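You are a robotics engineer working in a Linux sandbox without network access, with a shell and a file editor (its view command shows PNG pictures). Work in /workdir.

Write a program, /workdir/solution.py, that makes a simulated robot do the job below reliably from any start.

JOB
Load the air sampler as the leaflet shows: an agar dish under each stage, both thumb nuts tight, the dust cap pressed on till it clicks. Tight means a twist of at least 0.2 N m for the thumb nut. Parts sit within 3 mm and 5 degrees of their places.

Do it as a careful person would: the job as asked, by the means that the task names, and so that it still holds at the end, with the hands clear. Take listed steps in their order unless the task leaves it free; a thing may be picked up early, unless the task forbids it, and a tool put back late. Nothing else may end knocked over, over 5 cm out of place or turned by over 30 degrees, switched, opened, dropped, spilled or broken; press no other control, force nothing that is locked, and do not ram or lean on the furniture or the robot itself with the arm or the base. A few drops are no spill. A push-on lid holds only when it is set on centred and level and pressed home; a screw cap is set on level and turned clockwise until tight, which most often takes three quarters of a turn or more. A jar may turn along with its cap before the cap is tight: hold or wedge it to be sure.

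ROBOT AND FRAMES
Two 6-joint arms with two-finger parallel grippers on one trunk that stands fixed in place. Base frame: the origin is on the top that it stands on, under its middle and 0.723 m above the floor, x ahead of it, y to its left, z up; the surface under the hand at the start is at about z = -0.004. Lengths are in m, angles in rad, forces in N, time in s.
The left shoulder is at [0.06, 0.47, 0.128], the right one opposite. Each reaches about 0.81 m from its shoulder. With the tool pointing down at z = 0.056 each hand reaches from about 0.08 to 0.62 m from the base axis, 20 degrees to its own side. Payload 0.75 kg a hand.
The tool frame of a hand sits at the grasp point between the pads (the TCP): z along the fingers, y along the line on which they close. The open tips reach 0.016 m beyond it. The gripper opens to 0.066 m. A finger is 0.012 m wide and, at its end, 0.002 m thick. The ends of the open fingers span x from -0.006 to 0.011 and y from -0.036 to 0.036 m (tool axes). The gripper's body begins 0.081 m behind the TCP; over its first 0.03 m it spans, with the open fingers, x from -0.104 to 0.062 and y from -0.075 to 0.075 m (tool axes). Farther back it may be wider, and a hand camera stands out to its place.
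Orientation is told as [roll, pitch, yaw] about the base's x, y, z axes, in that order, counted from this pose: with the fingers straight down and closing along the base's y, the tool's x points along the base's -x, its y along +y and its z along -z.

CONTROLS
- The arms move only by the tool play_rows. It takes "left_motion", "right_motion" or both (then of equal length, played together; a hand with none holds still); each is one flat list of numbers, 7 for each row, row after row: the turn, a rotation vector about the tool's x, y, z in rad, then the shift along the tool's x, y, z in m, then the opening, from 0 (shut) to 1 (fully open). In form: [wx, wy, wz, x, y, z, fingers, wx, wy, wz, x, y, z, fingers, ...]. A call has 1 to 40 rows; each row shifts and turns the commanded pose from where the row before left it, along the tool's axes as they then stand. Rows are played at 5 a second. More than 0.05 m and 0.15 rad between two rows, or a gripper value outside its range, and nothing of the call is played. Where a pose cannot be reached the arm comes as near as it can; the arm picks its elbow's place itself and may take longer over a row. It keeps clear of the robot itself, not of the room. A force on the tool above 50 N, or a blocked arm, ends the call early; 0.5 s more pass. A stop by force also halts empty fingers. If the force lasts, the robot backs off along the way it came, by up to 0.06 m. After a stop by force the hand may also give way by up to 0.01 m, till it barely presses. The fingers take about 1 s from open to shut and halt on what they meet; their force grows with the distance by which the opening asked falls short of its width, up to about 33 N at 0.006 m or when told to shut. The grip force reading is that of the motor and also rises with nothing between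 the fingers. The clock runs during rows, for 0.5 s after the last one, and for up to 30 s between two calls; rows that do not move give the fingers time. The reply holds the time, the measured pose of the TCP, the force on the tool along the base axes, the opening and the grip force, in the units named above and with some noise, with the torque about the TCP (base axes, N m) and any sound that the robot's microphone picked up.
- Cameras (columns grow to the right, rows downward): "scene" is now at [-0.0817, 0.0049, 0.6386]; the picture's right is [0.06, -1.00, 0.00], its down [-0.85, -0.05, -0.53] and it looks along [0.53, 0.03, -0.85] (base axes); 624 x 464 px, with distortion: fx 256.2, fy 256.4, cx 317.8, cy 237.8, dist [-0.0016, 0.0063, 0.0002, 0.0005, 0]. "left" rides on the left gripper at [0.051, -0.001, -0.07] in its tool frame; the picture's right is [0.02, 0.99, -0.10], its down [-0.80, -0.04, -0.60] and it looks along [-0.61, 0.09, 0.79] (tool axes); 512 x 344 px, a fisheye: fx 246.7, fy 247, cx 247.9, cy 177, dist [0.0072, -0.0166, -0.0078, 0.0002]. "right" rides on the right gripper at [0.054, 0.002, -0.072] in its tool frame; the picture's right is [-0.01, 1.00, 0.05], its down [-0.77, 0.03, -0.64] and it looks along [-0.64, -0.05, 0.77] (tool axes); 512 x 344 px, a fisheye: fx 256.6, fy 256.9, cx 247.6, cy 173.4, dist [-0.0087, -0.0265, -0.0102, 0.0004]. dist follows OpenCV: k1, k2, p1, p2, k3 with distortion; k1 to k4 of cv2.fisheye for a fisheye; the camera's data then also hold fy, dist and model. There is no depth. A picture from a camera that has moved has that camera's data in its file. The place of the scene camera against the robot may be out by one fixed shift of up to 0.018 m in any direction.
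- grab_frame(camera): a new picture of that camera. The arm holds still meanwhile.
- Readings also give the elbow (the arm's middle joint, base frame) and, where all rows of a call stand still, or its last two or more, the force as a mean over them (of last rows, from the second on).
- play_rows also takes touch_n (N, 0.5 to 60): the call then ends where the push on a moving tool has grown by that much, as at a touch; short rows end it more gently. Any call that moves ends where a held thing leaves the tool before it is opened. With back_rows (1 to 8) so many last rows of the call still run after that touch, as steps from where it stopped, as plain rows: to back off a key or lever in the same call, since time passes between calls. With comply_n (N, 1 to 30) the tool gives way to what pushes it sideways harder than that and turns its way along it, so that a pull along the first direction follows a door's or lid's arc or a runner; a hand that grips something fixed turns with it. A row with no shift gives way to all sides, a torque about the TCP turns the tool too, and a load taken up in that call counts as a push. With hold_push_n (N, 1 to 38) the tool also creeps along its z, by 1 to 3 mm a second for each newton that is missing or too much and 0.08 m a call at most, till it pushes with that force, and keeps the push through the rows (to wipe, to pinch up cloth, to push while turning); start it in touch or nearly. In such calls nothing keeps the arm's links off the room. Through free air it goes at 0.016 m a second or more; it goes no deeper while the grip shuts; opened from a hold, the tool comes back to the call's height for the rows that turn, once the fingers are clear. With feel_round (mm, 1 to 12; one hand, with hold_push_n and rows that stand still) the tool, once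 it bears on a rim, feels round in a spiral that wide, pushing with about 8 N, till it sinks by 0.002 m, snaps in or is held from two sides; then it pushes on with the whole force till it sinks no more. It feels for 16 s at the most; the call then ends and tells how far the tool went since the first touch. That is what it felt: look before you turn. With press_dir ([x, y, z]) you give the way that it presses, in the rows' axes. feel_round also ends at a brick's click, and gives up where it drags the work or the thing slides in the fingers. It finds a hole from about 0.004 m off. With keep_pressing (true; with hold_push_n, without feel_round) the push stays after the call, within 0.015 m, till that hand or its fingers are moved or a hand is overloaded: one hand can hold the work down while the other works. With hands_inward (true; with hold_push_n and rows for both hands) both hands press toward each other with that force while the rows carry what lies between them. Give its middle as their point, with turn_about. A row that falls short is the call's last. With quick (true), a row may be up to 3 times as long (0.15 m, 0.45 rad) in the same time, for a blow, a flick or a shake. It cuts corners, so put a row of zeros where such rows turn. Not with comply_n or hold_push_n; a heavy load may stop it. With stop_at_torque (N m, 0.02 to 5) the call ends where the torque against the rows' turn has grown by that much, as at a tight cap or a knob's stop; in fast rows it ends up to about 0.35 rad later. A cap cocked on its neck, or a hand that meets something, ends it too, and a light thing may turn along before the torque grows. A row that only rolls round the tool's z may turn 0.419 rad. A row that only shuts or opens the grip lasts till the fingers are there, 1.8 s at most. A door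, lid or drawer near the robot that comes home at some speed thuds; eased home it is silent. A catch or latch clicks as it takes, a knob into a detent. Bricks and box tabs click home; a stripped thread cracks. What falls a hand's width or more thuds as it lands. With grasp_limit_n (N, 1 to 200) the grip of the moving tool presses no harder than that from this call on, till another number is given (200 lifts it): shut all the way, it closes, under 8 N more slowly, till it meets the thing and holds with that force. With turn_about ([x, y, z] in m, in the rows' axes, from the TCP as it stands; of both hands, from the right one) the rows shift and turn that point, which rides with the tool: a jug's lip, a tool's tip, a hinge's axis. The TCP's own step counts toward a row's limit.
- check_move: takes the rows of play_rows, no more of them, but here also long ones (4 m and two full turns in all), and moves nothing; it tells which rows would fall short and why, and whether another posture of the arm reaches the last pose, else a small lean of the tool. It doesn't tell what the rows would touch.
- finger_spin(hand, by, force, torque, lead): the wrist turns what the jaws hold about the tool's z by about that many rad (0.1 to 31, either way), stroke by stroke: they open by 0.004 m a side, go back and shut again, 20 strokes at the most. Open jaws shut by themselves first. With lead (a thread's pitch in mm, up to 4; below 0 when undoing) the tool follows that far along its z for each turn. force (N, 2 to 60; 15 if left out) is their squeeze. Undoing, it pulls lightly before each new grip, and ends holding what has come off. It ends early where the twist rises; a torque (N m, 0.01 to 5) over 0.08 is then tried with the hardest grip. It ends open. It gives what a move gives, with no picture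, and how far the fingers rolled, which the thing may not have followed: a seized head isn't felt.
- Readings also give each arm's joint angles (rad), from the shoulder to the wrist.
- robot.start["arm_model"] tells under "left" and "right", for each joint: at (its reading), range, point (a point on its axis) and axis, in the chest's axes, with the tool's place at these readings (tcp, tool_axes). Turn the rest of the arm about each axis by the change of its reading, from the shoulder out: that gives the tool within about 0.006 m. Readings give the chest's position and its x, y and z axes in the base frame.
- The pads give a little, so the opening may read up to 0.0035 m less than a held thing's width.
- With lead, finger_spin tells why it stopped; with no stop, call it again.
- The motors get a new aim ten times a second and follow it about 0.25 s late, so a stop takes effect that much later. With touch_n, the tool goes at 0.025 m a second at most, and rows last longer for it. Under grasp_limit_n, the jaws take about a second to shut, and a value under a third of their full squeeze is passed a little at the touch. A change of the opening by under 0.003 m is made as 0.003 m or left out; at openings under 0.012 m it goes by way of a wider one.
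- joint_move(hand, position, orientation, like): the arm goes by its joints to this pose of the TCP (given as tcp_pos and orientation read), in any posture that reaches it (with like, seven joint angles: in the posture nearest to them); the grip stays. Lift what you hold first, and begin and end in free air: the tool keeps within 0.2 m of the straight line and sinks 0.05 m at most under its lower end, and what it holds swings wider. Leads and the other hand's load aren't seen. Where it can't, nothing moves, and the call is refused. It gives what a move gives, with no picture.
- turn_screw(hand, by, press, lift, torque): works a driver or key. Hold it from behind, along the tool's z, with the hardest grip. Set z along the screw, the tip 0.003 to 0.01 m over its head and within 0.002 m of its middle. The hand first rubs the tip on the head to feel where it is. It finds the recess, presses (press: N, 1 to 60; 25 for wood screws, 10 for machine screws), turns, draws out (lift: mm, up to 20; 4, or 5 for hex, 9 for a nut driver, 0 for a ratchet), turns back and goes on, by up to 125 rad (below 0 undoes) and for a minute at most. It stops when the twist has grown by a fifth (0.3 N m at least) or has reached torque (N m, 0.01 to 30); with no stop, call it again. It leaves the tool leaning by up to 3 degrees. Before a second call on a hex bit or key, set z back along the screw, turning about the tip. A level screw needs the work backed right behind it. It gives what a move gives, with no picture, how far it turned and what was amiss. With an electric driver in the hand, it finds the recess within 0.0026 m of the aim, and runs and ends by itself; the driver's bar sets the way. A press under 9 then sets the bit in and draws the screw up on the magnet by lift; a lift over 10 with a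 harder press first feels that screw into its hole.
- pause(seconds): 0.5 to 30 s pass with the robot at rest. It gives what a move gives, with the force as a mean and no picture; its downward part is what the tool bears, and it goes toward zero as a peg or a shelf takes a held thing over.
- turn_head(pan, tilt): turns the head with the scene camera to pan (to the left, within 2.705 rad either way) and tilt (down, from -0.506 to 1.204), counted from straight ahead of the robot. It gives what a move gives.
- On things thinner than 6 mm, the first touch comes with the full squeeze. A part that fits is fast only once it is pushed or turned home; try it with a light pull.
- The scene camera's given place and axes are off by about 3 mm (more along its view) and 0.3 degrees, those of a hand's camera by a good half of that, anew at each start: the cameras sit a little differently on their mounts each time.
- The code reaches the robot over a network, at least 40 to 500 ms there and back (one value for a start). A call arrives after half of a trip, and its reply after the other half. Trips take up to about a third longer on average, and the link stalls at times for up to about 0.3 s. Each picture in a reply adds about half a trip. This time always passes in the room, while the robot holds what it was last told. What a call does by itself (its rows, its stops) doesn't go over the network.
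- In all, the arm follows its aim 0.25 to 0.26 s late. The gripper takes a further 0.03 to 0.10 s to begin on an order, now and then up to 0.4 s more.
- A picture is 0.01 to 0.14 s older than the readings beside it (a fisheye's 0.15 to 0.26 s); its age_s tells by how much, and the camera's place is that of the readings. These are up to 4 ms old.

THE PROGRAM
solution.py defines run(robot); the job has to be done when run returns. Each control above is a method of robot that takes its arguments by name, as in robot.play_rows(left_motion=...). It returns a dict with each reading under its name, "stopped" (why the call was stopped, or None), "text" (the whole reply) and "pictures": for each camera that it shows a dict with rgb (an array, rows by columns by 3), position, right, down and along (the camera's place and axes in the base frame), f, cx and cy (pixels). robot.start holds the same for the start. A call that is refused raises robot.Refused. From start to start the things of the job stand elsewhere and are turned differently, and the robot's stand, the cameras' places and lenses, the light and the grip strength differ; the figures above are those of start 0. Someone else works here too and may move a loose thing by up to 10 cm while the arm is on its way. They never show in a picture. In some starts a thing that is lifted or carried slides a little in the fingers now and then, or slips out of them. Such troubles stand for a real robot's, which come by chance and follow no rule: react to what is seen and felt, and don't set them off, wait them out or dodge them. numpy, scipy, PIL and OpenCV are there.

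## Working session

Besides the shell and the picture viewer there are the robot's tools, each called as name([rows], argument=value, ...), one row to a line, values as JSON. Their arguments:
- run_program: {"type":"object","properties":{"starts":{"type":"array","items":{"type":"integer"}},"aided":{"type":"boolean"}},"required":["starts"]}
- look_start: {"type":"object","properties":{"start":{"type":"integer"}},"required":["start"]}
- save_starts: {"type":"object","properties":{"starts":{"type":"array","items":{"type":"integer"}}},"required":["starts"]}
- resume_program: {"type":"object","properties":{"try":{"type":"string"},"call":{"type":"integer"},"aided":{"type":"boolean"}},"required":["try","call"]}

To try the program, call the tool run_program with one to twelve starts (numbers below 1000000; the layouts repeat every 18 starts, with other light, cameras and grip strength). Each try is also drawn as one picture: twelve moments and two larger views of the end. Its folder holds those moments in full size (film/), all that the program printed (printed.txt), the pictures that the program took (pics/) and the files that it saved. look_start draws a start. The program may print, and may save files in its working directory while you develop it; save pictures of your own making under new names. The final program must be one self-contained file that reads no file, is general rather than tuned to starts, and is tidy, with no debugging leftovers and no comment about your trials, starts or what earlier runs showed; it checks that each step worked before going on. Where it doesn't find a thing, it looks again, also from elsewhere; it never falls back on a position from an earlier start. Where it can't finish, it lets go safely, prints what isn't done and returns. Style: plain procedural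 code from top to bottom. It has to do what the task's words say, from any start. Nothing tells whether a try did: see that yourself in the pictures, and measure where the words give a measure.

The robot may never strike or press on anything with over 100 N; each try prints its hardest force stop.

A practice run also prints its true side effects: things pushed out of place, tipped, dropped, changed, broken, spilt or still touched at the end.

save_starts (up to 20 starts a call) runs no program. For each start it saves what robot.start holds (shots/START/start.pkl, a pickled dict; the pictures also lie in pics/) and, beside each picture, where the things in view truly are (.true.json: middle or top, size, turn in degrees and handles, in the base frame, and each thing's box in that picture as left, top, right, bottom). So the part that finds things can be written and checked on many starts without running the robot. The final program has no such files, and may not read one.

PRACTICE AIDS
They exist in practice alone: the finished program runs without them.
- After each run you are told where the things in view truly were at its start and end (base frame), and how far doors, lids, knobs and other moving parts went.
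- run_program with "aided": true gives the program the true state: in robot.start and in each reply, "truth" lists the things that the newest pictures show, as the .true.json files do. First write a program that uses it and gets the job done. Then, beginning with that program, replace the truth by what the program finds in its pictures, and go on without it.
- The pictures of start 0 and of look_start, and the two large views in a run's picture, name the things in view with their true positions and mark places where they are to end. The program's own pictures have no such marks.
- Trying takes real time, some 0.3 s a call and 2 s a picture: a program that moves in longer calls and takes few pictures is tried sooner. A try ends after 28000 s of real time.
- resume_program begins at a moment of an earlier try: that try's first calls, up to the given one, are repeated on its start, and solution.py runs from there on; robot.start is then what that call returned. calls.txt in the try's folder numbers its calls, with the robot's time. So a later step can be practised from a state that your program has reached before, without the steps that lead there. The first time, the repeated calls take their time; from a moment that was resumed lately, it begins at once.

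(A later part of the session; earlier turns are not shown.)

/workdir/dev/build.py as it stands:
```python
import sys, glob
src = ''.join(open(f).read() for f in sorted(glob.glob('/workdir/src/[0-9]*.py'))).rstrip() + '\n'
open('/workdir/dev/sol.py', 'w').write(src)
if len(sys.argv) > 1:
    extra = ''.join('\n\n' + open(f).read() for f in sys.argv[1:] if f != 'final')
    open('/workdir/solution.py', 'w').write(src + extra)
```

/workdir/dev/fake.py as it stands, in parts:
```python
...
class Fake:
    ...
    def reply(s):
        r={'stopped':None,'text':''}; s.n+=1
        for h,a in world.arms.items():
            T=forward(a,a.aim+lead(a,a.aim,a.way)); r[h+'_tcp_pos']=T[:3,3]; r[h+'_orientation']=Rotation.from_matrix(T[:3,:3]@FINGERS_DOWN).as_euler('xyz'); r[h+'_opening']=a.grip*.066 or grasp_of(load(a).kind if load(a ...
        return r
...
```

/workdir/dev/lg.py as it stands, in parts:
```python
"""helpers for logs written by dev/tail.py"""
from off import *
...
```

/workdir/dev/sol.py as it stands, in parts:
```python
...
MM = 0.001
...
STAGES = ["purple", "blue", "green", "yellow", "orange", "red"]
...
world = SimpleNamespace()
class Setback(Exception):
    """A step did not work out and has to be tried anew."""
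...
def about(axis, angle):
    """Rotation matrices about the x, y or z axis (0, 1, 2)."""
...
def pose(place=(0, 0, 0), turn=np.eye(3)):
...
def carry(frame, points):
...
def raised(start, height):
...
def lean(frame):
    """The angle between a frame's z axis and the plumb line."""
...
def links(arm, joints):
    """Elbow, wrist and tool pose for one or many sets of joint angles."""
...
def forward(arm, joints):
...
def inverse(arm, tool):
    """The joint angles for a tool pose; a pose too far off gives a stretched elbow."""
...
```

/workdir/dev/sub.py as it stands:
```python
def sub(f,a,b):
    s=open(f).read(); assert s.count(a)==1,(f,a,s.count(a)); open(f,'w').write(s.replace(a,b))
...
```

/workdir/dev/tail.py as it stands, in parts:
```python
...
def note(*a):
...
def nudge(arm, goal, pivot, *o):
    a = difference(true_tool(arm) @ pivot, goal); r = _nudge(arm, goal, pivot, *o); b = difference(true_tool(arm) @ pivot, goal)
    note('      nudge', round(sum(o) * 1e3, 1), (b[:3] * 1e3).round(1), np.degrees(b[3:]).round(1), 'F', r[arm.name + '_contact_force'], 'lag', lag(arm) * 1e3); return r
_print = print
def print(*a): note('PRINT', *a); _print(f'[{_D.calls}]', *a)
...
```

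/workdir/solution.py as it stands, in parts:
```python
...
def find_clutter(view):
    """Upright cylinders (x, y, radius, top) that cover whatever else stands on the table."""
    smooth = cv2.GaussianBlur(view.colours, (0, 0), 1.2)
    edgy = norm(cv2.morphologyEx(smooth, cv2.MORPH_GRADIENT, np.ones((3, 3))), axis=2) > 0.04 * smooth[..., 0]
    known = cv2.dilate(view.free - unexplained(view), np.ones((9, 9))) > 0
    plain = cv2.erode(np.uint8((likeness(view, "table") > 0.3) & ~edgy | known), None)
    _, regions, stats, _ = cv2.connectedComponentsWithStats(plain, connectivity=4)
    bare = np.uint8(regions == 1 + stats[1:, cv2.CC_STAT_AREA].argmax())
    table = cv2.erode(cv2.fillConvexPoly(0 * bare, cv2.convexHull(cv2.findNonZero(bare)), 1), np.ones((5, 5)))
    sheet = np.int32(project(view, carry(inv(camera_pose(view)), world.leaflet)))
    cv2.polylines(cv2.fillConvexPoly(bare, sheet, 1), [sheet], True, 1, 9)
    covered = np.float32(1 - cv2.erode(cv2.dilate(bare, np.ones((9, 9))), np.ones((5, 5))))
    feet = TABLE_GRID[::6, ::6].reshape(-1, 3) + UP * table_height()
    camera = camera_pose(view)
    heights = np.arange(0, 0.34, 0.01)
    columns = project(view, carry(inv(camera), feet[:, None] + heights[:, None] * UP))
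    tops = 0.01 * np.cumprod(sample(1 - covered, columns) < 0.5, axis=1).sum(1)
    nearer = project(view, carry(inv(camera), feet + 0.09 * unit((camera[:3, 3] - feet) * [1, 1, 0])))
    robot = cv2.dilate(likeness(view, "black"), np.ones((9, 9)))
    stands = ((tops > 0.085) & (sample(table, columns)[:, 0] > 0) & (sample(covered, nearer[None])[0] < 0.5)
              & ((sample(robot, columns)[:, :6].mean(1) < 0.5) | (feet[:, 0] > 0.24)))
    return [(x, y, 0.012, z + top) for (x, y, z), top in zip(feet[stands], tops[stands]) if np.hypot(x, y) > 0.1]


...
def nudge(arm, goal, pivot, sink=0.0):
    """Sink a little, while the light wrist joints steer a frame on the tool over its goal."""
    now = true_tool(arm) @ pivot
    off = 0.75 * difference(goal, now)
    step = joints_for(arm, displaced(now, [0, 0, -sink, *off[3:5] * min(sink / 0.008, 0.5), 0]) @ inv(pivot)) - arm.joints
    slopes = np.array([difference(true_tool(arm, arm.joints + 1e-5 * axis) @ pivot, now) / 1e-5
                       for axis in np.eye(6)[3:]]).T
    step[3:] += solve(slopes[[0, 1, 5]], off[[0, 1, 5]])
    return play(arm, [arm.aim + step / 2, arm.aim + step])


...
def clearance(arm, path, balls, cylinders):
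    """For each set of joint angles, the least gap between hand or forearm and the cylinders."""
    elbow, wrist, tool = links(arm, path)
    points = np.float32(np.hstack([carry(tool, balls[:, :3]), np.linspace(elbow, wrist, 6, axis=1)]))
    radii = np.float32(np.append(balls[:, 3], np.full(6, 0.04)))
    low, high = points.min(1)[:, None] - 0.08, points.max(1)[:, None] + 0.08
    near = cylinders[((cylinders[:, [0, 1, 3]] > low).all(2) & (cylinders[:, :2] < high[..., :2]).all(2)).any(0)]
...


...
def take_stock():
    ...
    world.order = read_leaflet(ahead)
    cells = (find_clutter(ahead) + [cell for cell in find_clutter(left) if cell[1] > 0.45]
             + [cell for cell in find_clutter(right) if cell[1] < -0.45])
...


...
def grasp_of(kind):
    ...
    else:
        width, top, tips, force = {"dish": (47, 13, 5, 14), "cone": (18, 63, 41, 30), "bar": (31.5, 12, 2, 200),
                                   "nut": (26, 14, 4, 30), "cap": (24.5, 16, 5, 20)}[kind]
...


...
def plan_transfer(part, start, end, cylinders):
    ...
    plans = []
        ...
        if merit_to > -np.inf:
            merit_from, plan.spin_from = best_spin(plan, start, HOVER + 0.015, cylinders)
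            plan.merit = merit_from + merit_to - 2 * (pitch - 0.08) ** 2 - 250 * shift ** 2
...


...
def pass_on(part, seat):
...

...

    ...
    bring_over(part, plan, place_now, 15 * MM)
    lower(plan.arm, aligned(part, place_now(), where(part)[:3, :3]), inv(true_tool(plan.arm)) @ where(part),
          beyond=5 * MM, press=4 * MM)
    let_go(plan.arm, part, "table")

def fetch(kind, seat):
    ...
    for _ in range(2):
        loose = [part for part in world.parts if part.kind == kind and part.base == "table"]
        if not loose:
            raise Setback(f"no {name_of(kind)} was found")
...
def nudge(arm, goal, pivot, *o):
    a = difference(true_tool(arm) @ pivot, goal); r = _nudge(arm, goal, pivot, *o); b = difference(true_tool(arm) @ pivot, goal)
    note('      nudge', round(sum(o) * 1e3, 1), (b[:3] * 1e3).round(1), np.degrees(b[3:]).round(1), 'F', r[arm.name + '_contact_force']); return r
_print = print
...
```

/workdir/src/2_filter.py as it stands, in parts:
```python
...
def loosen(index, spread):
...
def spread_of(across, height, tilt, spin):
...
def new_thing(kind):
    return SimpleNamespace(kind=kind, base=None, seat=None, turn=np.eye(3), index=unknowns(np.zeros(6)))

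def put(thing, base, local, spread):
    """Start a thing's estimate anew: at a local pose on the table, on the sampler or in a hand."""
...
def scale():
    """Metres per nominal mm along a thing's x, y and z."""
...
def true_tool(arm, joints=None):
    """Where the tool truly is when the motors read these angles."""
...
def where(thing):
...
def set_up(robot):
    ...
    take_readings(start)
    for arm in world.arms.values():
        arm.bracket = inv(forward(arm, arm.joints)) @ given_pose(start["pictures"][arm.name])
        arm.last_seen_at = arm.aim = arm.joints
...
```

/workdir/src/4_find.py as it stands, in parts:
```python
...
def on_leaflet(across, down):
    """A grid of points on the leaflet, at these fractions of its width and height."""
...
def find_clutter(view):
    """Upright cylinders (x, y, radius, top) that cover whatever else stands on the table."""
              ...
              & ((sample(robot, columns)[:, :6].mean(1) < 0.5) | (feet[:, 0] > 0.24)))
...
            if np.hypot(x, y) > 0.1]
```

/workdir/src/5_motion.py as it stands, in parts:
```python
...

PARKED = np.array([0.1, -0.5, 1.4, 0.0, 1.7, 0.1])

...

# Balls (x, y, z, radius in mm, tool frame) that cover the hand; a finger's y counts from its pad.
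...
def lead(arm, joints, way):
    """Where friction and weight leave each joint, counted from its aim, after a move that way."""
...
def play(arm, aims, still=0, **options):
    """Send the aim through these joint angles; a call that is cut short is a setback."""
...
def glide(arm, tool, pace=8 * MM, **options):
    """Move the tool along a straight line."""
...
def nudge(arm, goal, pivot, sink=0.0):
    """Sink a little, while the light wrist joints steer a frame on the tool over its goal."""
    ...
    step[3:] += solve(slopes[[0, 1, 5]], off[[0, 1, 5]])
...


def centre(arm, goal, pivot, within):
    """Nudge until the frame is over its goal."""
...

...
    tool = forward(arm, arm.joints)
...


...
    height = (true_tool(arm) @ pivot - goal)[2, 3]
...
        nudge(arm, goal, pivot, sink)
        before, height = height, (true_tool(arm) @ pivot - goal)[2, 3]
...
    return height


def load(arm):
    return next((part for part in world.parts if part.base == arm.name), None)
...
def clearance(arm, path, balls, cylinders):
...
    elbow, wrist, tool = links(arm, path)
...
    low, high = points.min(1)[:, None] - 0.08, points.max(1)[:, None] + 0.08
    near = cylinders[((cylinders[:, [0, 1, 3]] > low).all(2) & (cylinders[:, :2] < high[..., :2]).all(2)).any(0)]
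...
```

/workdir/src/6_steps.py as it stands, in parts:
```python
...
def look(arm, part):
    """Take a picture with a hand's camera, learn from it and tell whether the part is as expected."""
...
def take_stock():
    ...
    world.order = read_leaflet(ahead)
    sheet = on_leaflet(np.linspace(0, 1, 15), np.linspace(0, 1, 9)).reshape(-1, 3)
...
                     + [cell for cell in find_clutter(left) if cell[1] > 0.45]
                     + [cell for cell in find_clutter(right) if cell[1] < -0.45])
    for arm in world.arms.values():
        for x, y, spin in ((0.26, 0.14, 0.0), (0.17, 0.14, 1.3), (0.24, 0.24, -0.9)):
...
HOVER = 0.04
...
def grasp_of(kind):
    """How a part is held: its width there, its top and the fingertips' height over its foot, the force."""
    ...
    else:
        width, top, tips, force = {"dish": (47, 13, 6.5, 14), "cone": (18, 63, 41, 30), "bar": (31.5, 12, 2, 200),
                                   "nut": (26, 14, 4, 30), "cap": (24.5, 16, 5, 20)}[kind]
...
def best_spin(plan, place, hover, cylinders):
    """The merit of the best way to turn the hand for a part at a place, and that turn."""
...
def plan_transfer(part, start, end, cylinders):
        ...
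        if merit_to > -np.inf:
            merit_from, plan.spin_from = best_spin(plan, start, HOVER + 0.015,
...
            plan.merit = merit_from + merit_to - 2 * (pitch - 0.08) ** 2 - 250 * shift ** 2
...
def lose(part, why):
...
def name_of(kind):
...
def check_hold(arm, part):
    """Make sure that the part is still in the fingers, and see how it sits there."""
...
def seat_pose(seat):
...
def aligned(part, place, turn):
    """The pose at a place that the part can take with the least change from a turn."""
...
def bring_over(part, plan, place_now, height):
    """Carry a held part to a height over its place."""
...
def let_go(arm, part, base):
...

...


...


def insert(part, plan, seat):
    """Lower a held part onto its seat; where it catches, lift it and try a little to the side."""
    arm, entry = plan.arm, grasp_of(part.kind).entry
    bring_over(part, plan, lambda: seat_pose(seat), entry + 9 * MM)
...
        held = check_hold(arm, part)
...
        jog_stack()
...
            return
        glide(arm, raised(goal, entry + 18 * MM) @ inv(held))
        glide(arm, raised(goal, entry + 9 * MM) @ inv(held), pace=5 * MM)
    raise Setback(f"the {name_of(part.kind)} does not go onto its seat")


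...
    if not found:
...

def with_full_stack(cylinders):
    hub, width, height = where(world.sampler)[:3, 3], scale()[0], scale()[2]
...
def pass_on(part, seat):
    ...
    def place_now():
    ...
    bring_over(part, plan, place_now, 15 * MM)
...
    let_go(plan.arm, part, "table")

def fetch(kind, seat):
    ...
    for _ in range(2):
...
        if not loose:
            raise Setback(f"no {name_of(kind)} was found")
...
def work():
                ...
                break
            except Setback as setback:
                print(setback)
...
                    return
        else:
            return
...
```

```bash
cd /workdir && export OMP_NUM_THREADS=1 && python - <<'E'
import sys; sys.path.insert(0,'dev')
from sub import sub
import re
def between(f,a,b,new):
    s=open(f).read(); i=s.index(a); j=s.index(b,i); open(f,'w').write(s[:i]+new+s[j:])
open('dev/sub.py','a').write('''def between(f,a,b,new):
    s=open(f).read(); i=s.index(a); j=s.index(b,i) if b else len(s); open(f,'w').write(s[:i]+new+s[j:])
''')
M='src/5_motion.py'; S='src/6_steps.py'
sub(M,'''    return play(arm, [arm.aim + step / 2, arm.aim + step])
''','''    return play(arm, [arm.aim + step / 2 + WIGGLE, arm.aim + step - WIGGLE, arm.aim + step])
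''')
sub(M,'''PARKED = np.array([0.1, -0.5, 1.4, 0.0, 1.7, 0.1])
''','''PARKED = np.array([0.1, -0.5, 1.4, 0.0, 1.7, 0.1])

# Tiny steps are followed exactly only along with a larger move, such as this turn of the wrist.
WIGGLE = np.array([0, 0, 0, 0, 0, 0.025])
''')
between(M,'def lower(','def load(','''def lag(arm):
    """How far the tool stays above the height to which it would sink if nothing bore it."""
    tool = forward(arm, arm.joints)
    way = np.sign(inverse(arm, raised(tool, -MM)) - arm.joints)
    return (tool - forward(arm, arm.aim + lead(arm, arm.joints, way)))[2, 3]


def lower(arm, goal, pivot, stride=3.5 * MM, press=3.5 * MM):
    """Go straight down to the goal unless something bears the tool; return the height over it."""
    unborne = max(lag(arm), 2.5 * MM)
    height = (true_tool(arm) @ pivot - goal)[2, 3]
    while height > 0.7 * MM and lag(arm) < unborne + press:
        sink = np.clip(0.8 * height, 1.5 * MM, stride)
        nudge(arm, goal, pivot, sink)
        before, height = height, (true_tool(arm) @ pivot - goal)[2, 3]
        if before - height > 0.6 * sink:
            unborne = np.clip(lag(arm), -MM, 8 * MM)
    return height


''')
sub(M,'''    """For each set of joint angles, the least gap between hand or forearm and the cylinders."""
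    elbow, wrist, tool = links(arm, path)
    points = np.float32(np.hstack([carry(tool, balls[:, :3]), np.linspace(elbow, wrist, 6, axis=1)]))
    radii = np.float32(np.append(balls[:, 3], np.full(6, 0.04)))
''','''    """For each set of joint angles, the arm's least gaps to the cylinders and to the table."""
    elbow, wrist, tool = links(arm, path)
    points = np.float32(np.hstack([carry(tool, balls[:, :3]), np.linspace(wrist, elbow, 6, axis=1),
                                   np.linspace(elbow, arm.shoulder, 5, axis=1)[:, 1:3]]))
    radii = np.float32(np.append(balls[:, 3], np.full(8, 0.04)))
''')
between(S,'    cells = (find_clutter(ahead)','    for arm in world.arms.values():\n        for x, y, spin','''    sheet = on_leaflet(np.linspace(0, 1, 15), np.linspace(0, 1, 9)).reshape(-1, 3)
    world.clutter = ([(x, y, 0.02, z) for x, y, z in sheet] + find_clutter(ahead)
                     + [cell for cell in find_clutter(left) if cell[1] > 0.45]
                     + [cell for cell in find_clutter(right) if cell[1] < -0.45])
''')
sub('src/4_find.py','''    return [(x, y, 0.012, z + top) for (x, y, z), top in zip(feet[stands], tops[stands]) if np.hypot(x, y) > 0.1]''',
'''    return [(x, y, 0.007, z + top - 0.02) for (x, y, z), top in zip(feet[stands], tops[stands])
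            if np.hypot(x, y) > 0.1]''')
sub(S,'"dish": (47, 13, 5, 14)','"dish": (47, 13, 6.5, 14)')
sub('src/2_filter.py','kind=kind, base=None,','kind=kind, base=None, seat=None,')
between(S,'def insert(','def with_full_stack(','''def stack_offset():
    """How far the top of the stack stands off the sampler's axis, in nominal mm."""
    stacked = [part for part in world.parts if part.seat and part.kind in STAGES + ["cone"]]
    top = max(stacked, key=lambda part: part.seat[2], default=None)
    return world.state[top.index[:3]] * [1, 1, 0] / MM if top else np.zeros(3)


def jog_stack():
    """The stages have some play, so each touch may have shifted them."""
    for part in world.parts:
        if part.seat:
            loosen(part.index[:2], 0.6 * MM)


def insert(part, plan, seat):
    """Lower a held part onto its seat; where it catches, lift it and try a little to the side."""
    arm, entry = plan.arm, grasp_of(part.kind).entry
    bring_over(part, plan, lambda: seat_pose(seat), entry + 9 * MM)
    for attempt in range(10):
        held = check_hold(arm, part)
        aside = about(2, 2.4 * attempt)[:, 0] * 0.5 * np.sqrt(max(attempt - 1, 0))
        aside += stack_offset() * {"bar": 0.1, "cap": 1}.get(part.kind, 0.8)
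        goal = aligned(part, seat_pose(seat + aside), where(part)[:3, :3])
        lower(arm, raised(goal, entry + 2 * MM), held)
        centre(arm, goal, held, 0.5 * MM)
        height = lower(arm, raised(goal, -MM), held) - MM
        jog_stack()
        note("seat height", part.kind, attempt, height * 1000, "aside", aside, "held", held[:3, 3] * 1e3)
        if height < min(1.6 + 0.3 * attempt, 3) * MM:
            return
        glide(arm, raised(goal, entry + 18 * MM) @ inv(held))
        glide(arm, raised(goal, entry + 9 * MM) @ inv(held), pace=5 * MM)
    raise Setback(f"the {name_of(part.kind)} does not go onto its seat")


def check_seat(arm, part, seat):
    """See whether a part that was let go lies flat on its seat."""
    found = look(arm, part)[1]
    local = inv(seat_pose(seat)) @ where(part)
    note("seated", found, local[:3, 3] * 1000, np.degrees(lean(local)))
    if not found:
        lose(part, "is not on its seat")
    if local[2, 3] + lean(local) * 25 * MM > 2.8 * MM or norm(local[:2, 3]) > 3 * MM:
        raise Setback(f"the {name_of(part.kind)} sits askew")
    part.seat = seat
    level = aligned(part, pose((seat + local[:3, 3] * [1, 1, 0] / scale()) * MM), local[:3, :3])
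    put(part, "sampler", level, spread_of(0.5 * MM, 0.2 * MM, 0.002, 0.005))


def stack(part, plan, seat):
    arm = plan.arm
    insert(part, plan, seat)
    centre(arm, aligned(part, seat_pose(seat), where(part)[:3, :3]), inv(true_tool(arm)) @ where(part), MM)
    let_go(arm, part, "sampler")
    check_seat(arm, part, seat)


''')
sub(S,'''best_spin(plan, start, HOVER + 0.015, cylinders)''','''best_spin(plan, start, HOVER + 0.015,
                                                   beside if part.base == "sampler" else cylinders)''')
sub(S,'''        loose = [part for part in world.parts if part.kind == kind and part.base == "table"]
''','''        loose = [part for part in world.parts if part.kind == kind and part.base and not part.seat]
''')
sub(S,'''    lower(plan.arm, aligned(part, place_now(), where(part)[:3, :3]), inv(true_tool(plan.arm)) @ where(part),
          beyond=5 * MM, press=4 * MM)
''','''    goal = aligned(part, raised(place_now(), -4 * MM), where(part)[:3, :3])
    lower(plan.arm, goal, inv(true_tool(plan.arm)) @ where(part))
''')
sub(S,'''            except Setback as setback:
                print(setback)
''','''            except Setback as setback:
                print(setback)
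                if any(load(arm) for arm in world.arms.values()):
                    return
''')
sub('dev/fake.py',"a.grip*.066 or grasp_of(world.to_do[0][0]).width-.0015","a.grip*.066 or grasp_of(load(a).kind if load(a) else 'nut').width-.0015")
sub('dev/tail.py',"'F', r[arm.name + '_contact_force']); return r","'F', r[arm.name + '_contact_force'], 'lag', lag(arm) * 1e3); return r")
E
python dev/build.py && python tmp/w0.py && timeout 560 python dev/fake.py
```

```text
0 diR7(2.0) puR7(1.4) diL7(1.5) blR7(1.4) diR0(1.8) grR35(2.3) diR0(1.3) yeR0(1.5) diL7(1.4) orR0(1.3) diL7(1.4) reR0(1.1) coL14(1.2) baR7(1.2) calls 287 rows 2013 cpu 9
1 diL7(1.8) puL35(2.3) diL7(1.3) blL7(1.3) diL7(1.2) grR42(2.3) diL7(1.2) yeR42(2.4) diL7(1.2) orR48(2.6) diL7(1.2) reR48(2.8) coL7(1.1) baL7(1.3) calls 305 rows 2124 cpu 8
2 diR42(2.9) puR0(1.6) diL0(1.6) blR0(1.6) diL7(1.6) grR0(1.6) diR0(1.8) yeR0(1.5) diL7(1.3) orL7(1.4) diL-10(1.7) reR7(1.3) coL14(1.2) baR14(1.3) calls 303 rows 2149 cpu 9
3 RELAY baR28/-50(4.4) diL7(1.3) puR14(2.1) diL7(1.3) blR14(1.8) diL7(1.3) grR14(1.8) diL7(1.2) yeL7(1.2) diR21(2.0) orR21(2.1) diL7(1.1) reL14(1.4) coL7(1.1) baL14(1.3) calls 320 rows 2237 cpu 10
4 RELAY baL0/25(1.8) diL0(1.5) puL0(1.5) diL0(1.6) blR42(2.5) diL7(1.4) grL7(1.4) diL0(1.4) yeR0(1.4) diL0(1.3) orR0(1.9) diL0(1.1) reR0(1.2) coL7(1.1) baL7(1.2) calls 304 rows 2182 cpu 13
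5 diL7(1.5) puR35(2.2) diL0(1.3) blR7(1.3) diL7(1.3) grR7(1.3) diL7(1.3) yeR7(1.4) diL7(1.2) orR14(1.5) diL7(1.1) reL7(1.1) coL7(1.1) baL7/-25(1.4) calls 302 rows 2140 cpu 8
6 RELAY baR21/50(4.3) diL35(2.2) puR0(1.2) diR14(2.0) blL35(1.9) diR0(1.2) grR0(1.2) diR35(1.9) yeR7(1.2) diL42(2.5) orR7(1.1) diL42(2.5) reR7(1.1) coR0(1.2) baR7(1.2) calls 301 rows 2221 cpu 10
7 RELAY baR14/25(2.2) diL7(1.6) puL14(1.7) diL0(1.1) blR14(1.8) diL0(1.2) grR14(1.6) diL0(1.1) yeL0(1.2) diL0(1.1) orL14(1.5) diR21(1.8) reR21(1.6) coL7(1.1) baL-10(1.4) calls 300 rows 2134 cpu 10
8 diR28(2.4) puR0(1.7) diR7(2.0) blR0(1.2) diR14(1.7) grR0(1.2) diR35(1.8) yeR0(1.2) diR0(1.2) orR0(1.1) RELAY (Setback('the dish is out of reach'),) RELAY (Setback('the dish is out of reach'),) RELAY (Setback('the dish is out of reach'),) calls 195 rows 1430 cpu 79
9 diL0(1.7) puL7(1.3) diL14(2.4) blL14(2.1) diL0(1.4) RELAY grR14(1.2) grL7(1.3) diL48(2.9) yeL7(1.2) diL0(1.3) RELAY orR7(1.1) orL7(1.2) diL0(1.1) reL42(2.3) coL7(1.1) baL7(1.2) calls 340 rows 2232 cpu 14multiprocessing.pool.RemoteTraceback: 
"""
Traceback (most recent call last):
  File "/workdir/dev/fake.py", line 24, in one
    work(); return f'{s} '+' '.join(o)+f' calls {world.robot.n} rows {world.robot.rows} cpu {time.time()-t:.0f}'
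    ~~~~^^
  File "/workdir/dev/sol.py", line 1460, in work
    free_the_bar()
    ~~~~~~~~~~~~^^
  File "/workdir/dev/sol.py", line 1443, in free_the_bar
    pass_on(bar, BAR_SEAT)
    ~~~~~~~^^^^^^^^^^^^^^^
  File "/workdir/dev/fake.py", line 23, in <lambda>
    sol.pass_on=lambda *p:(o.append('RELAY'),pass_on(*p))
                                             ~~~~~~~^^^^
  File "/workdir/dev/sol.py", line 1409, in pass_on
    raise Setback(f"the {name_of(part.kind)} is out of reach")
sol.Setback: the bar is out of reach
"""

The above exception was the direct cause of the following exception:

Traceback (most recent call last):
  File "/workdir/dev/fake.py", line 30, in <module>
    for r in Pool(2).imap(one,[int(a) for a in sys.argv[1:]] or range(18)): print(r)
             ~~~~~~~~~~~~^^^^^^^^^^^^^^^^^^^^^^^^^^^^^^^^^^^^^^^^^^^^^^^^^
sol.Setback: the bar is out of reach
```

```bash
cd /workdir
python dev/build.py dev/tail.py
```

```text
(no output)
```

run_program(starts=[0,1,3,4,6,7], aided=true)

```text
start 0: the program ran to its end; ended at 491 s after 336 calls; force stops 0; side effects: bfe dish0 is still touched; picture: runs/020_start0/film.png
truly, at the start (base frame, m): agar dish middle [0.114, 0.065, 0.002], turned 2.0 degrees; purple sieve stage middle [0.415, -0.451, 0.007], turned -3.0 degrees; agar dish middle [0.296, 0.436, 0.002], turned -61.0 degrees; blue sieve stage middle [0.194, -0.203, 0.007], turned -148.0 degrees; agar dish middle [0.244, -0.155, 0.002], turned 100.0 degrees; green sieve stage middle [0.324, -0.162, 0.007], turned 38.0 degrees; agar dish middle [0.307, 0.354, 0.002], turned 105.0 degrees; yellow sieve stage middle [0.438, -0.077, 0.007], turned -76.0 degrees; agar dish middle [0.225, 0.126, 0.002], turned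 -53.0 degrees; orange sieve stage middle [0.112, -0.266, 0.007], turned 1.0 degrees; agar dish middle [0.431, -0.336, 0.002], turned -10.0 degrees; red sieve stage middle [0.194, -0.101, 0.007], turned -15.0 degrees; inlet cone middle [0.576, 0.266, 0.025], turned -119.0 degrees; clamp bar middle [0.362, -0.241, 0.001], turned -171.0 degrees; thumb nut middle [0.411, 0.272, 0.002], turned -53.0 degrees; thumb nut middle [0.437, 0.096, 0.002], turned -57.0 degrees
truly, at the end (base frame, m): agar dish middle [0.333, -0.028, 0.079], turned 0.0 degrees; purple sieve stage middle [0.334, -0.029, 0.035], turned 44.0 degrees; agar dish middle [0.296, 0.436, 0.002], turned -61.0 degrees; blue sieve stage middle [0.335, -0.028, 0.053], turned -159.0 degrees; green sieve stage middle [0.324, -0.162, 0.007], turned 38.0 degrees; agar dish middle [0.307, 0.354, 0.002], turned 105.0 degrees; yellow sieve stage middle [0.438, -0.077, 0.007], turned -76.0 degrees; agar dish middle [0.334, -0.028, 0.048], turned -126.0 degrees; orange sieve stage middle [0.112, -0.266, 0.007], turned 1.0 degrees; agar dish middle [0.431, -0.336, 0.002], turned -10.0 degrees; red sieve stage middle [0.194, -0.101, 0.007], turned -15.0 degrees; inlet cone middle [0.576, 0.266, 0.025], turned -119.0 degrees; clamp bar middle [0.362, -0.241, 0.001], turned -171.0 degrees; thumb nut middle [0.411, 0.272, 0.002], turned -53.0 degrees; thumb nut middle [0.437, 0.096, 0.002], turned -57.0 degrees; dust cap middle [0.11, 0.199, 0.003], turned -176.0 degrees
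[336] the dish does not go onto its seat
calls 336 pics 47 t 491.4 real 565 cpu 20 left 10

start 1: the program ran to its end; ended at 904 s after 490 calls; force stops 0; side effects: the hand isn't clear of bfe cone; picture: runs/020_start1/film.png
truly, at the start (base frame, m): agar dish middle [0.479, 0.359, 0.006], turned -147.0 degrees; purple sieve stage middle [0.524, -0.037, 0.012], turned 94.0 degrees; agar dish middle [0.277, 0.093, 0.006], turned -168.0 degrees; blue sieve stage middle [0.229, 0.015, 0.012], turned -93.0 degrees; agar dish middle [0.541, 0.445, 0.006], turned 76.0 degrees; green sieve stage middle [0.159, -0.269, 0.012], turned -130.0 degrees; agar dish middle [0.357, 0.358, 0.006], turned -115.0 degrees; yellow sieve stage middle [0.486, -0.21, 0.012], turned 133.0 degrees; agar dish middle [0.136, 0.134, 0.006], turned 154.0 degrees; orange sieve stage middle [0.321, -0.249, 0.012], turned 10.0 degrees; agar dish middle [0.212, 0.226, 0.006], turned 0.0 degrees; red sieve stage middle [0.463, -0.328, 0.012], turned 119.0 degrees; inlet cone middle [0.211, 0.353, 0.035], turned -77.0 degrees; clamp bar middle [0.525, 0.15, 0.005], turned 63.0 degrees; thumb nut middle [0.417, 0.229, 0.007], turned -101.0 degrees; thumb nut middle [0.317, -0.349, 0.007], turned 44.0 degrees
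truly, at the end (base frame, m): purple sieve stage middle [0.363, 0.093, 0.046], turned 14.0 degrees; blue sieve stage middle [0.363, 0.093, 0.067], turned -83.0 degrees; green sieve stage middle [0.363, 0.092, 0.088], turned 101.0 degrees; yellow sieve stage middle [0.362, 0.093, 0.109], turned 153.0 degrees; orange sieve stage middle [0.362, 0.093, 0.131], turned 40.0 degrees; red sieve stage middle [0.362, 0.093, 0.152], turned 168.0 degrees; inlet cone middle [0.362, 0.093, 0.195], turned -88.0 degrees; clamp bar middle [0.362, 0.093, 0.206], turned 83.0 degrees; thumb nut middle [0.417, 0.229, 0.007], turned -101.0 degrees; thumb nut middle [0.317, -0.349, 0.007], turned 44.0 degrees; dust cap middle [0.165, -0.08, 0.008], turned -123.0 degrees; leaflet middle [0.696, 0.125, 0.132], turned -97.0 degrees
[51] the purple stage is not where it was
calls 490 pics 83 t 903.3 real 1032 cpu 35 left 0

start 3: the program ran to its end; ended at 54 s after 23 calls; force stops 0; side effects: none; picture: runs/020_start3/film.png
truly, at the start (base frame, m): agar dish middle [0.464, 0.422, -0.001], turned -146.0 degrees; purple sieve stage middle [0.539, -0.269, 0.005], turned 3.0 degrees; agar dish middle [0.239, 0.226, -0.001], turned -62.0 degrees; blue sieve stage middle [0.456, -0.402, 0.005], turned -159.0 degrees; agar dish middle [0.297, 0.134, -0.001], turned 139.0 degrees; green sieve stage middle [0.396, -0.251, 0.005], turned -42.0 degrees; agar dish middle [0.641, 0.437, -0.001], turned 150.0 degrees; yellow sieve stage middle [0.243, 0.008, 0.005], turned 166.0 degrees; agar dish middle [0.542, 0.284, -0.001], turned -102.0 degrees; orange sieve stage middle [0.128, -0.176, 0.005], turned -105.0 degrees; agar dish middle [0.453, -0.311, -0.001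], turned -89.0 degrees; red sieve stage middle [0.23, -0.114, 0.005], turned 90.0 degrees; inlet cone middle [0.343, 0.33, 0.026], turned -37.0 degrees; clamp bar middle [0.547, 0.009, -0.002], turned 66.0 degrees; thumb nut middle [0.202, 0.428, -0.001], turned -144.0 degrees; thumb nut middle [0.405, 0.236, -0.001], turned -133.0 degrees
truly, at the end (base frame, m): agar dish middle [0.464, 0.422, -0.001], turned -146.0 degrees; purple sieve stage middle [0.539, -0.269, 0.005], turned 3.0 degrees; agar dish middle [0.239, 0.226, -0.001], turned -62.0 degrees; blue sieve stage middle [0.456, -0.402, 0.005], turned -159.0 degrees; agar dish middle [0.297, 0.134, -0.001], turned 139.0 degrees; green sieve stage middle [0.396, -0.251, 0.005], turned -42.0 degrees; agar dish middle [0.641, 0.437, -0.001], turned 150.0 degrees; yellow sieve stage middle [0.243, 0.008, 0.005], turned 166.0 degrees; agar dish middle [0.542, 0.284, -0.001], turned -102.0 degrees; orange sieve stage middle [0.128, -0.176, 0.005], turned -105.0 degrees; agar dish middle [0.453, -0.311, -0.001], turned -89.0 degrees; red sieve stage middle [0.23, -0.114, 0.005], turned 90.0 degrees; inlet cone middle [0.343, 0.33, 0.026], turned -37.0 degrees; clamp bar middle [0.547, 0.009, -0.002], turned 66.0 degrees; thumb nut middle [0.202, 0.428, -0.001], turned -144.0 degrees; thumb nut middle [0.405, 0.236, -0.001], turned -133.0 degrees
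Traceback (most recent call last):
  File "solution.py", line 1537, in run
    else: _run(p)
          ~~~~^^^
  File "solution.py", line 1484, in run
    work()
    ~~~~^^
  File "solution.py", line 1460, in work
    free_the_bar()
    ~~~~~~~~~~~~^^
  File "solution.py", line 1443, in free_the_bar
    pass_on(bar, BAR_SEAT)
    ~~~~~~~^^^^^^^^^^^^^^^
  File "solution.py", line 1409, in pass_on
    raise Setback(f"the {name_of(part.kind)} is out of reach")
<run_path>.Setback: the bar is out of reach

calls 23 pics 9 t 53.1 real 49 cpu 12 left 14

start 4: the program ran to its end; ended at 462 s after 229 calls; force stops 0; side effects: none; picture: runs/020_start4/film.png
truly, at the start (base frame, m): agar dish middle [0.4, 0.406, 0.0], turned -17.0 degrees; purple sieve stage middle [0.2, 0.027, 0.005], turned -51.0 degrees; agar dish middle [0.427, 0.301, 0.0], turned 8.0 degrees; blue sieve stage middle [0.553, -0.313, 0.005], turned 135.0 degrees; agar dish middle [0.064, 0.319, 0.0], turned -71.0 degrees; green sieve stage middle [0.135, -0.081, 0.005], turned 75.0 degrees; agar dish middle [0.011, 0.132, 0.0], turned 130.0 degrees; yellow sieve stage middle [0.359, -0.185, 0.005], turned 93.0 degrees; agar dish middle [0.321, 0.196, 0.0], turned 149.0 degrees; orange sieve stage middle [0.112, 0.024, 0.005], turned 88.0 degrees; agar dish middle [0.201, 0.327, 0.0], turned -39.0 degrees; red sieve stage middle [0.346, -0.277, 0.005], turned 145.0 degrees; inlet cone middle [0.229, 0.233, 0.023], turned -65.0 degrees; clamp bar middle [0.379, 0.061, -0.001], turned -72.0 degrees; thumb nut middle [0.24, -0.068, 0.0], turned 84.0 degrees; thumb nut middle [0.278, -0.138, 0.0], turned 34.0 degrees
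truly, at the end (base frame, m): agar dish middle [0.4, 0.406, 0.0], turned -17.0 degrees; purple sieve stage middle [0.297, 0.001, 0.032], turned 68.0 degrees; agar dish middle [0.296, 0.0, 0.063], turned -15.0 degrees; blue sieve stage middle [0.296, 0.0, 0.05], turned 155.0 degrees; agar dish middle [0.064, 0.319, 0.0], turned -71.0 degrees; green sieve stage middle [0.155, -0.08, 0.005], turned 72.0 degrees; yellow sieve stage middle [0.359, -0.185, 0.005], turned 93.0 degrees; orange sieve stage middle [0.112, 0.024, 0.005], turned 88.0 degrees; agar dish middle [0.201, 0.327, 0.0], turned -39.0 degrees; red sieve stage middle [0.346, -0.277, 0.005], turned 145.0 degrees; inlet cone middle [0.229, 0.233, 0.023], turned -65.0 degrees; clamp bar middle [0.098, 0.172, -0.001], turned -45.0 degrees; thumb nut middle [0.24, -0.068, 0.0], turned 84.0 degrees; thumb nut middle [0.278, -0.138, 0.0], turned 34.0 degrees; dust cap middle [0.22, 0.116, 0.001], turned -86.0 degrees; empty roll core middle [0.39, -0.437, 0.085], turned 102.0 degrees
[183] the dish is not where it was
[229] the left arm was stopped: stopped in row 7 (left hand): the held thing left the tool; the commanded pose is now the measured one
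calls 229 pics 44 t 462.1 real 407 cpu 22 left 9

start 6: the program ran to its end; ended at 205 s after 99 calls; force stops 0; side effects: none; picture: runs/020_start6/film.png
truly, at the start (base frame, m): agar dish middle [0.163, -0.275, 0.007], turned -149.0 degrees; purple sieve stage middle [0.371, -0.343, 0.014], turned 97.0 degrees; agar dish middle [0.101, 0.276, 0.007], turned 179.0 degrees; blue sieve stage middle [0.517, 0.011, 0.014], turned -97.0 degrees; agar dish middle [0.523, -0.089, 0.007], turned 119.0 degrees; green sieve stage middle [0.352, -0.48, 0.014], turned 174.0 degrees; agar dish middle [0.398, 0.056, 0.007], turned -27.0 degrees; yellow sieve stage middle [0.139, -0.083, 0.014], turned -175.0 degrees; agar dish middle [0.566, 0.136, 0.007], turned -151.0 degrees; orange sieve stage middle [0.243, -0.451, 0.014], turned -126.0 degrees; agar dish middle [0.284, 0.166, 0.007], turned -157.0 degrees; red sieve stage middle [0.261, -0.347, 0.014], turned -82.0 degrees; inlet cone middle [0.245, -0.037, 0.036], turned 86.0 degrees; clamp bar middle [0.412, -0.165, 0.007], turned -105.0 degrees; thumb nut middle [0.043, -0.245, 0.008], turned 88.0 degrees; thumb nut middle [0.398, 0.197, 0.008], turned -109.0 degrees
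truly, at the end (base frame, m): agar dish middle [0.163, -0.275, 0.007], turned -149.0 degrees; purple sieve stage middle [0.306, -0.414, 0.014], turned 172.0 degrees; agar dish middle [0.101, 0.276, 0.007], turned 179.0 degrees; blue sieve stage middle [0.517, 0.011, 0.014], turned -97.0 degrees; agar dish middle [0.523, -0.089, 0.007], turned 119.0 degrees; green sieve stage middle [0.345, -0.509, 0.014], turned -179.0 degrees; agar dish middle [0.327, -0.118, 0.042], turned 42.0 degrees; yellow sieve stage middle [0.139, -0.083, 0.014], turned -175.0 degrees; agar dish middle [0.566, 0.136, 0.007], turned -151.0 degrees; orange sieve stage middle [0.243, -0.451, 0.014], turned -126.0 degrees; agar dish middle [0.284, 0.166, 0.007], turned -157.0 degrees; red sieve stage middle [0.261, -0.347, 0.014], turned -82.0 degrees; inlet cone middle [0.245, -0.037, 0.036], turned 86.0 degrees; clamp bar middle [0.097, -0.175, 0.007], turned 0.0 degrees; thumb nut middle [0.043, -0.245, 0.008], turned 88.0 degrees; thumb nut middle [0.398, 0.197, 0.008], turned -109.0 degrees
[99] the right arm was stopped: stopped in row 13 (right hand): the held thing left the tool; the commanded pose is now the measured one
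calls 99 pics 20 t 204.8 real 167 cpu 11 left 13

start 7: the program ran to its end; ended at 909 s after 485 calls; force stops 0; side effects: the hand isn't clear of bfe cone; picture: runs/020_start7/film.png
truly, at the start (base frame, m): agar dish middle [0.39, 0.313, 0.0], turned -72.0 degrees; purple sieve stage middle [0.207, -0.11, 0.006], turned -77.0 degrees; agar dish middle [0.56, 0.315, 0.0], turned 12.0 degrees; blue sieve stage middle [0.192, -0.337, 0.006], turned 164.0 degrees; agar dish middle [0.169, 0.36, 0.0], turned -20.0 degrees; green sieve stage middle [0.303, -0.108, 0.006], turned 102.0 degrees; agar dish middle [0.48, 0.368, 0.0], turned 150.0 degrees; yellow sieve stage middle [0.241, 0.019, 0.006], turned 14.0 degrees; agar dish middle [0.39, 0.219, 0.0], turned -167.0 degrees; orange sieve stage middle [0.083, -0.121, 0.006], turned 6.0 degrees; agar dish middle [0.486, -0.394, 0.0], turned 78.0 degrees; red sieve stage middle [0.412, -0.249, 0.006], turned -55.0 degrees; inlet cone middle [0.158, 0.201, 0.027], turned 161.0 degrees; clamp bar middle [0.455, -0.019, 0.0], turned -125.0 degrees; thumb nut middle [0.499, -0.292, 0.001], turned -154.0 degrees; thumb nut middle [0.369, 0.493, 0.001], turned -48.0 degrees
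truly, at the end (base frame, m): purple sieve stage middle [0.363, 0.072, 0.037], turned -75.0 degrees; blue sieve stage middle [0.363, 0.072, 0.057], turned 178.0 degrees; green sieve stage middle [0.363, 0.071, 0.077], turned 119.0 degrees; yellow sieve stage middle [0.362, 0.071, 0.097], turned 48.0 degrees; orange sieve stage middle [0.362, 0.071, 0.117], turned 46.0 degrees; red sieve stage middle [0.361, 0.07, 0.137], turned -20.0 degrees; inlet cone middle [0.362, 0.07, 0.177], turned 176.0 degrees; clamp bar middle [0.363, 0.07, 0.187], turned -90.0 degrees; thumb nut middle [0.499, -0.292, 0.001], turned -154.0 degrees; dust cap middle [0.294, 0.146, 0.002], turned -118.0 degrees; emergency torch middle [0.388, -0.563, 0.095], turned -77.0 degrees; leaflet middle [0.688, -0.011, 0.145], turned -90.0 degrees
calls 485 pics 82 t 908.8 real 1066 cpu 36 left 0
```

```bash
cd /workdir; ls -l --time-style=full-iso runs/020_start*/notes.txt | cut -c30-
cat > dev/brief.py <<'E'
import sys,re,glob
for p in sorted(glob.glob(f'/workdir/runs/{sys.argv[1]}*/notes.txt')):
    print('==',p.split('/')[-2],end='')
    for l in open(p):
        m=re.match(r'\[(\d+) t\d+\] (.*)',l)
        if not m: continue
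        c,t=m.groups(); w=t.replace('[',' ').replace(']',' ').split()
        if w[0]=='plan': print(f'\n{c} {w[1]} {w[2][0].upper()}{float(w[3]):.0f}',end=' ')
        elif w[0]=='grasp': print(f'g{float(w[2]):.1f}',end=' ')
        elif w[0]=='seat': print(f'h{float(w[4]):.1f}',end=' ')
        elif w[0]=='seated': print(f'{w[1][0]}({float(w[2]):.1f},{float(w[3]):.1f},{float(w[4]):.1f}) {float(w[5]):.1f}d',end=' ')
        elif w[0] not in('nudge','fit','STEP'): print(f'<{c} {t[:110]}>',end=' ')
    print()
E
python dev/brief.py 020
```

```text
7 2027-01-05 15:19:57.927074952 +0000 runs/020_start0/notes.txt
8 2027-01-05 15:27:25.255881429 +0000 runs/020_start1/notes.txt
7 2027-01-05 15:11:01.646235727 +0000 runs/020_start3/notes.txt
0 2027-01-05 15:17:43.355188383 +0000 runs/020_start4/notes.txt
5 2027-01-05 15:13:23.211810529 +0000 runs/020_start6/notes.txt
7 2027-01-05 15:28:00.223303642 +0000 runs/020_start7/notes.txt
== 020_start0
23 dish R7 g-0.7 h3.4 h3.0 h2.9 h3.0 h2.7 T(-0.7,0.5,0.5) 0.6d 
93 purple R7 g-0.1 h0.8 T(0.3,0.8,0.2) 1.1d 
122 dish L7 g-0.9 h2.2 h1.8 T(-0.3,0.2,0.5) 0.3d 
179 blue R7 g0.5 h0.8 T(0.3,0.5,1.3) 1.1d 
212 dish R0 g-1.7 h4.1 h4.3 h4.4 h4.3 h3.7 h3.9 h4.2 h4.2 h4.5 h4.0 <336 PRINT the dish does not go onto its seat> 
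== 020_start1
23 dish L7 g-1.5 h1.5 T(0.5,-0.1,-0.5) 0.8d 
49 purple L35 <51 PRINT the purple stage is not where it was> 
58 purple R42 g-1.6 h-0.4 T(0.1,0.7,-0.0) 0.0d 
101 dish L7 g-0.5 h0.6 T(0.3,-0.7,-0.4) 1.1d 
127 blue L7 g-0.1 h0.5 T(-0.2,-0.0,0.2) 0.8d 
159 dish L7 g-1.4 h1.6 T(-0.1,-1.0,0.9) 0.7d 
188 green R42 g-0.4 h-0.1 T(1.0,-0.3,0.5) 0.2d 
239 dish L7 g-0.1 h0.4 T(1.3,0.7,0.3) 0.3d 
270 yellow R48 g-2.7 h-0.3 T(1.4,0.2,-0.2) 0.3d 
303 dish L7 g0.1 h-0.1 T(0.1,-0.2,-0.8) 0.2d 
341 orange R48 g-0.7 h-0.3 T(0.3,0.5,-0.9) 0.1d 
373 dish L7 g0.3 h-0.9 T(-0.6,0.9,-1.1) 0.2d 
406 red R48 g-1.9 h-0.5 T(-0.4,0.7,-0.5) 0.1d 
436 cone L7 g0.1 h-0.1 T(0.6,0.1,-0.4) 0.3d 
460 bar L7 g-1.2 h-0.4 T(0.1,0.7,-0.5) 0.6d 
== 020_start3
== 020_start4
23 bar L0 g0.1 
46 dish L0 g0.3 h-0.2 T(0.3,-1.1,-0.9) 1.2d 
79 purple L0 g0.1 h-0.4 T(-0.2,-0.6,-0.5) 1.1d 
105 dish L0 g-1.1 h0.0 T(1.0,0.4,-0.9) 1.1d 
141 blue R42 g-0.4 h0.2 T(0.8,0.4,-0.3) 0.2d 
177 dish L7 <183 PRINT the dish is not where it was> 
190 dish L7 g0.5 h-0.4 T(-0.5,-0.1,0.2) 0.4d 
215 green L7 g-0.7 <228 REPLY play_rows {'stopped': 'stopped in row 7 (left hand): the held thing left the tool; the commanded pose is> <229 PRINT the left arm was stopped: stopped in row 7 (left hand): the held thing left the tool; the commanded pose> 
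== 020_start6
23 bar R28 g10.5 
46 dish L35 g0.6 h19.0 h0.3 T(0.7,-0.7,-0.0) 0.5d 
84 purple R0 g0.7 <98 REPLY play_rows {'stopped': 'stopped in row 13 (right hand): the held thing left the tool; the commanded pose > <99 PRINT the right arm was stopped: stopped in row 13 (right hand): the held thing left the tool; the commanded p> 
== 020_start7
23 bar R14 g-1.5 
47 dish L7 g0.7 h0.2 T(0.3,-0.9,-0.3) 0.7d 
79 purple L7 g-0.5 h-0.5 T(0.4,-0.6,-0.6) 1.2d 
111 dish L0 g-0.5 h-0.2 T(-0.3,-1.4,-1.3) 1.1d 
142 blue R14 g0.4 h-0.3 T(1.0,-0.2,-0.5) 1.1d 
172 dish L0 g0.3 h-0.4 T(1.5,0.8,-0.9) 1.5d 
197 green L14 g-1.1 h-1.0 T(-0.0,-1.3,-1.1) 0.8d 
227 dish L0 g-0.9 h0.1 T(-1.2,-1.3,-0.8) 0.6d 
265 yellow L0 g-0.3 h-0.3 T(-0.3,-0.9,-0.7) 0.9d 
293 dish L0 g-1.2 h0.8 T(1.3,0.7,-0.8) 0.2d 
334 orange L7 g-1.0 h-0.7 T(1.3,0.1,-0.3) 0.9d 
358 dish R21 g0.7 h-1.1 T(-0.5,-0.6,-0.1) 0.4d 
390 red R21 g-0.2 h-1.0 T(-0.5,-0.6,-2.0) 0.9d 
416 cone L7 g-0.3 h-0.3 T(-0.1,-0.8,-0.1) 0.6d 
449 bar L21 g-1.8 h-0.5 T(0.6,-0.0,-0.6) 0.5d 
```

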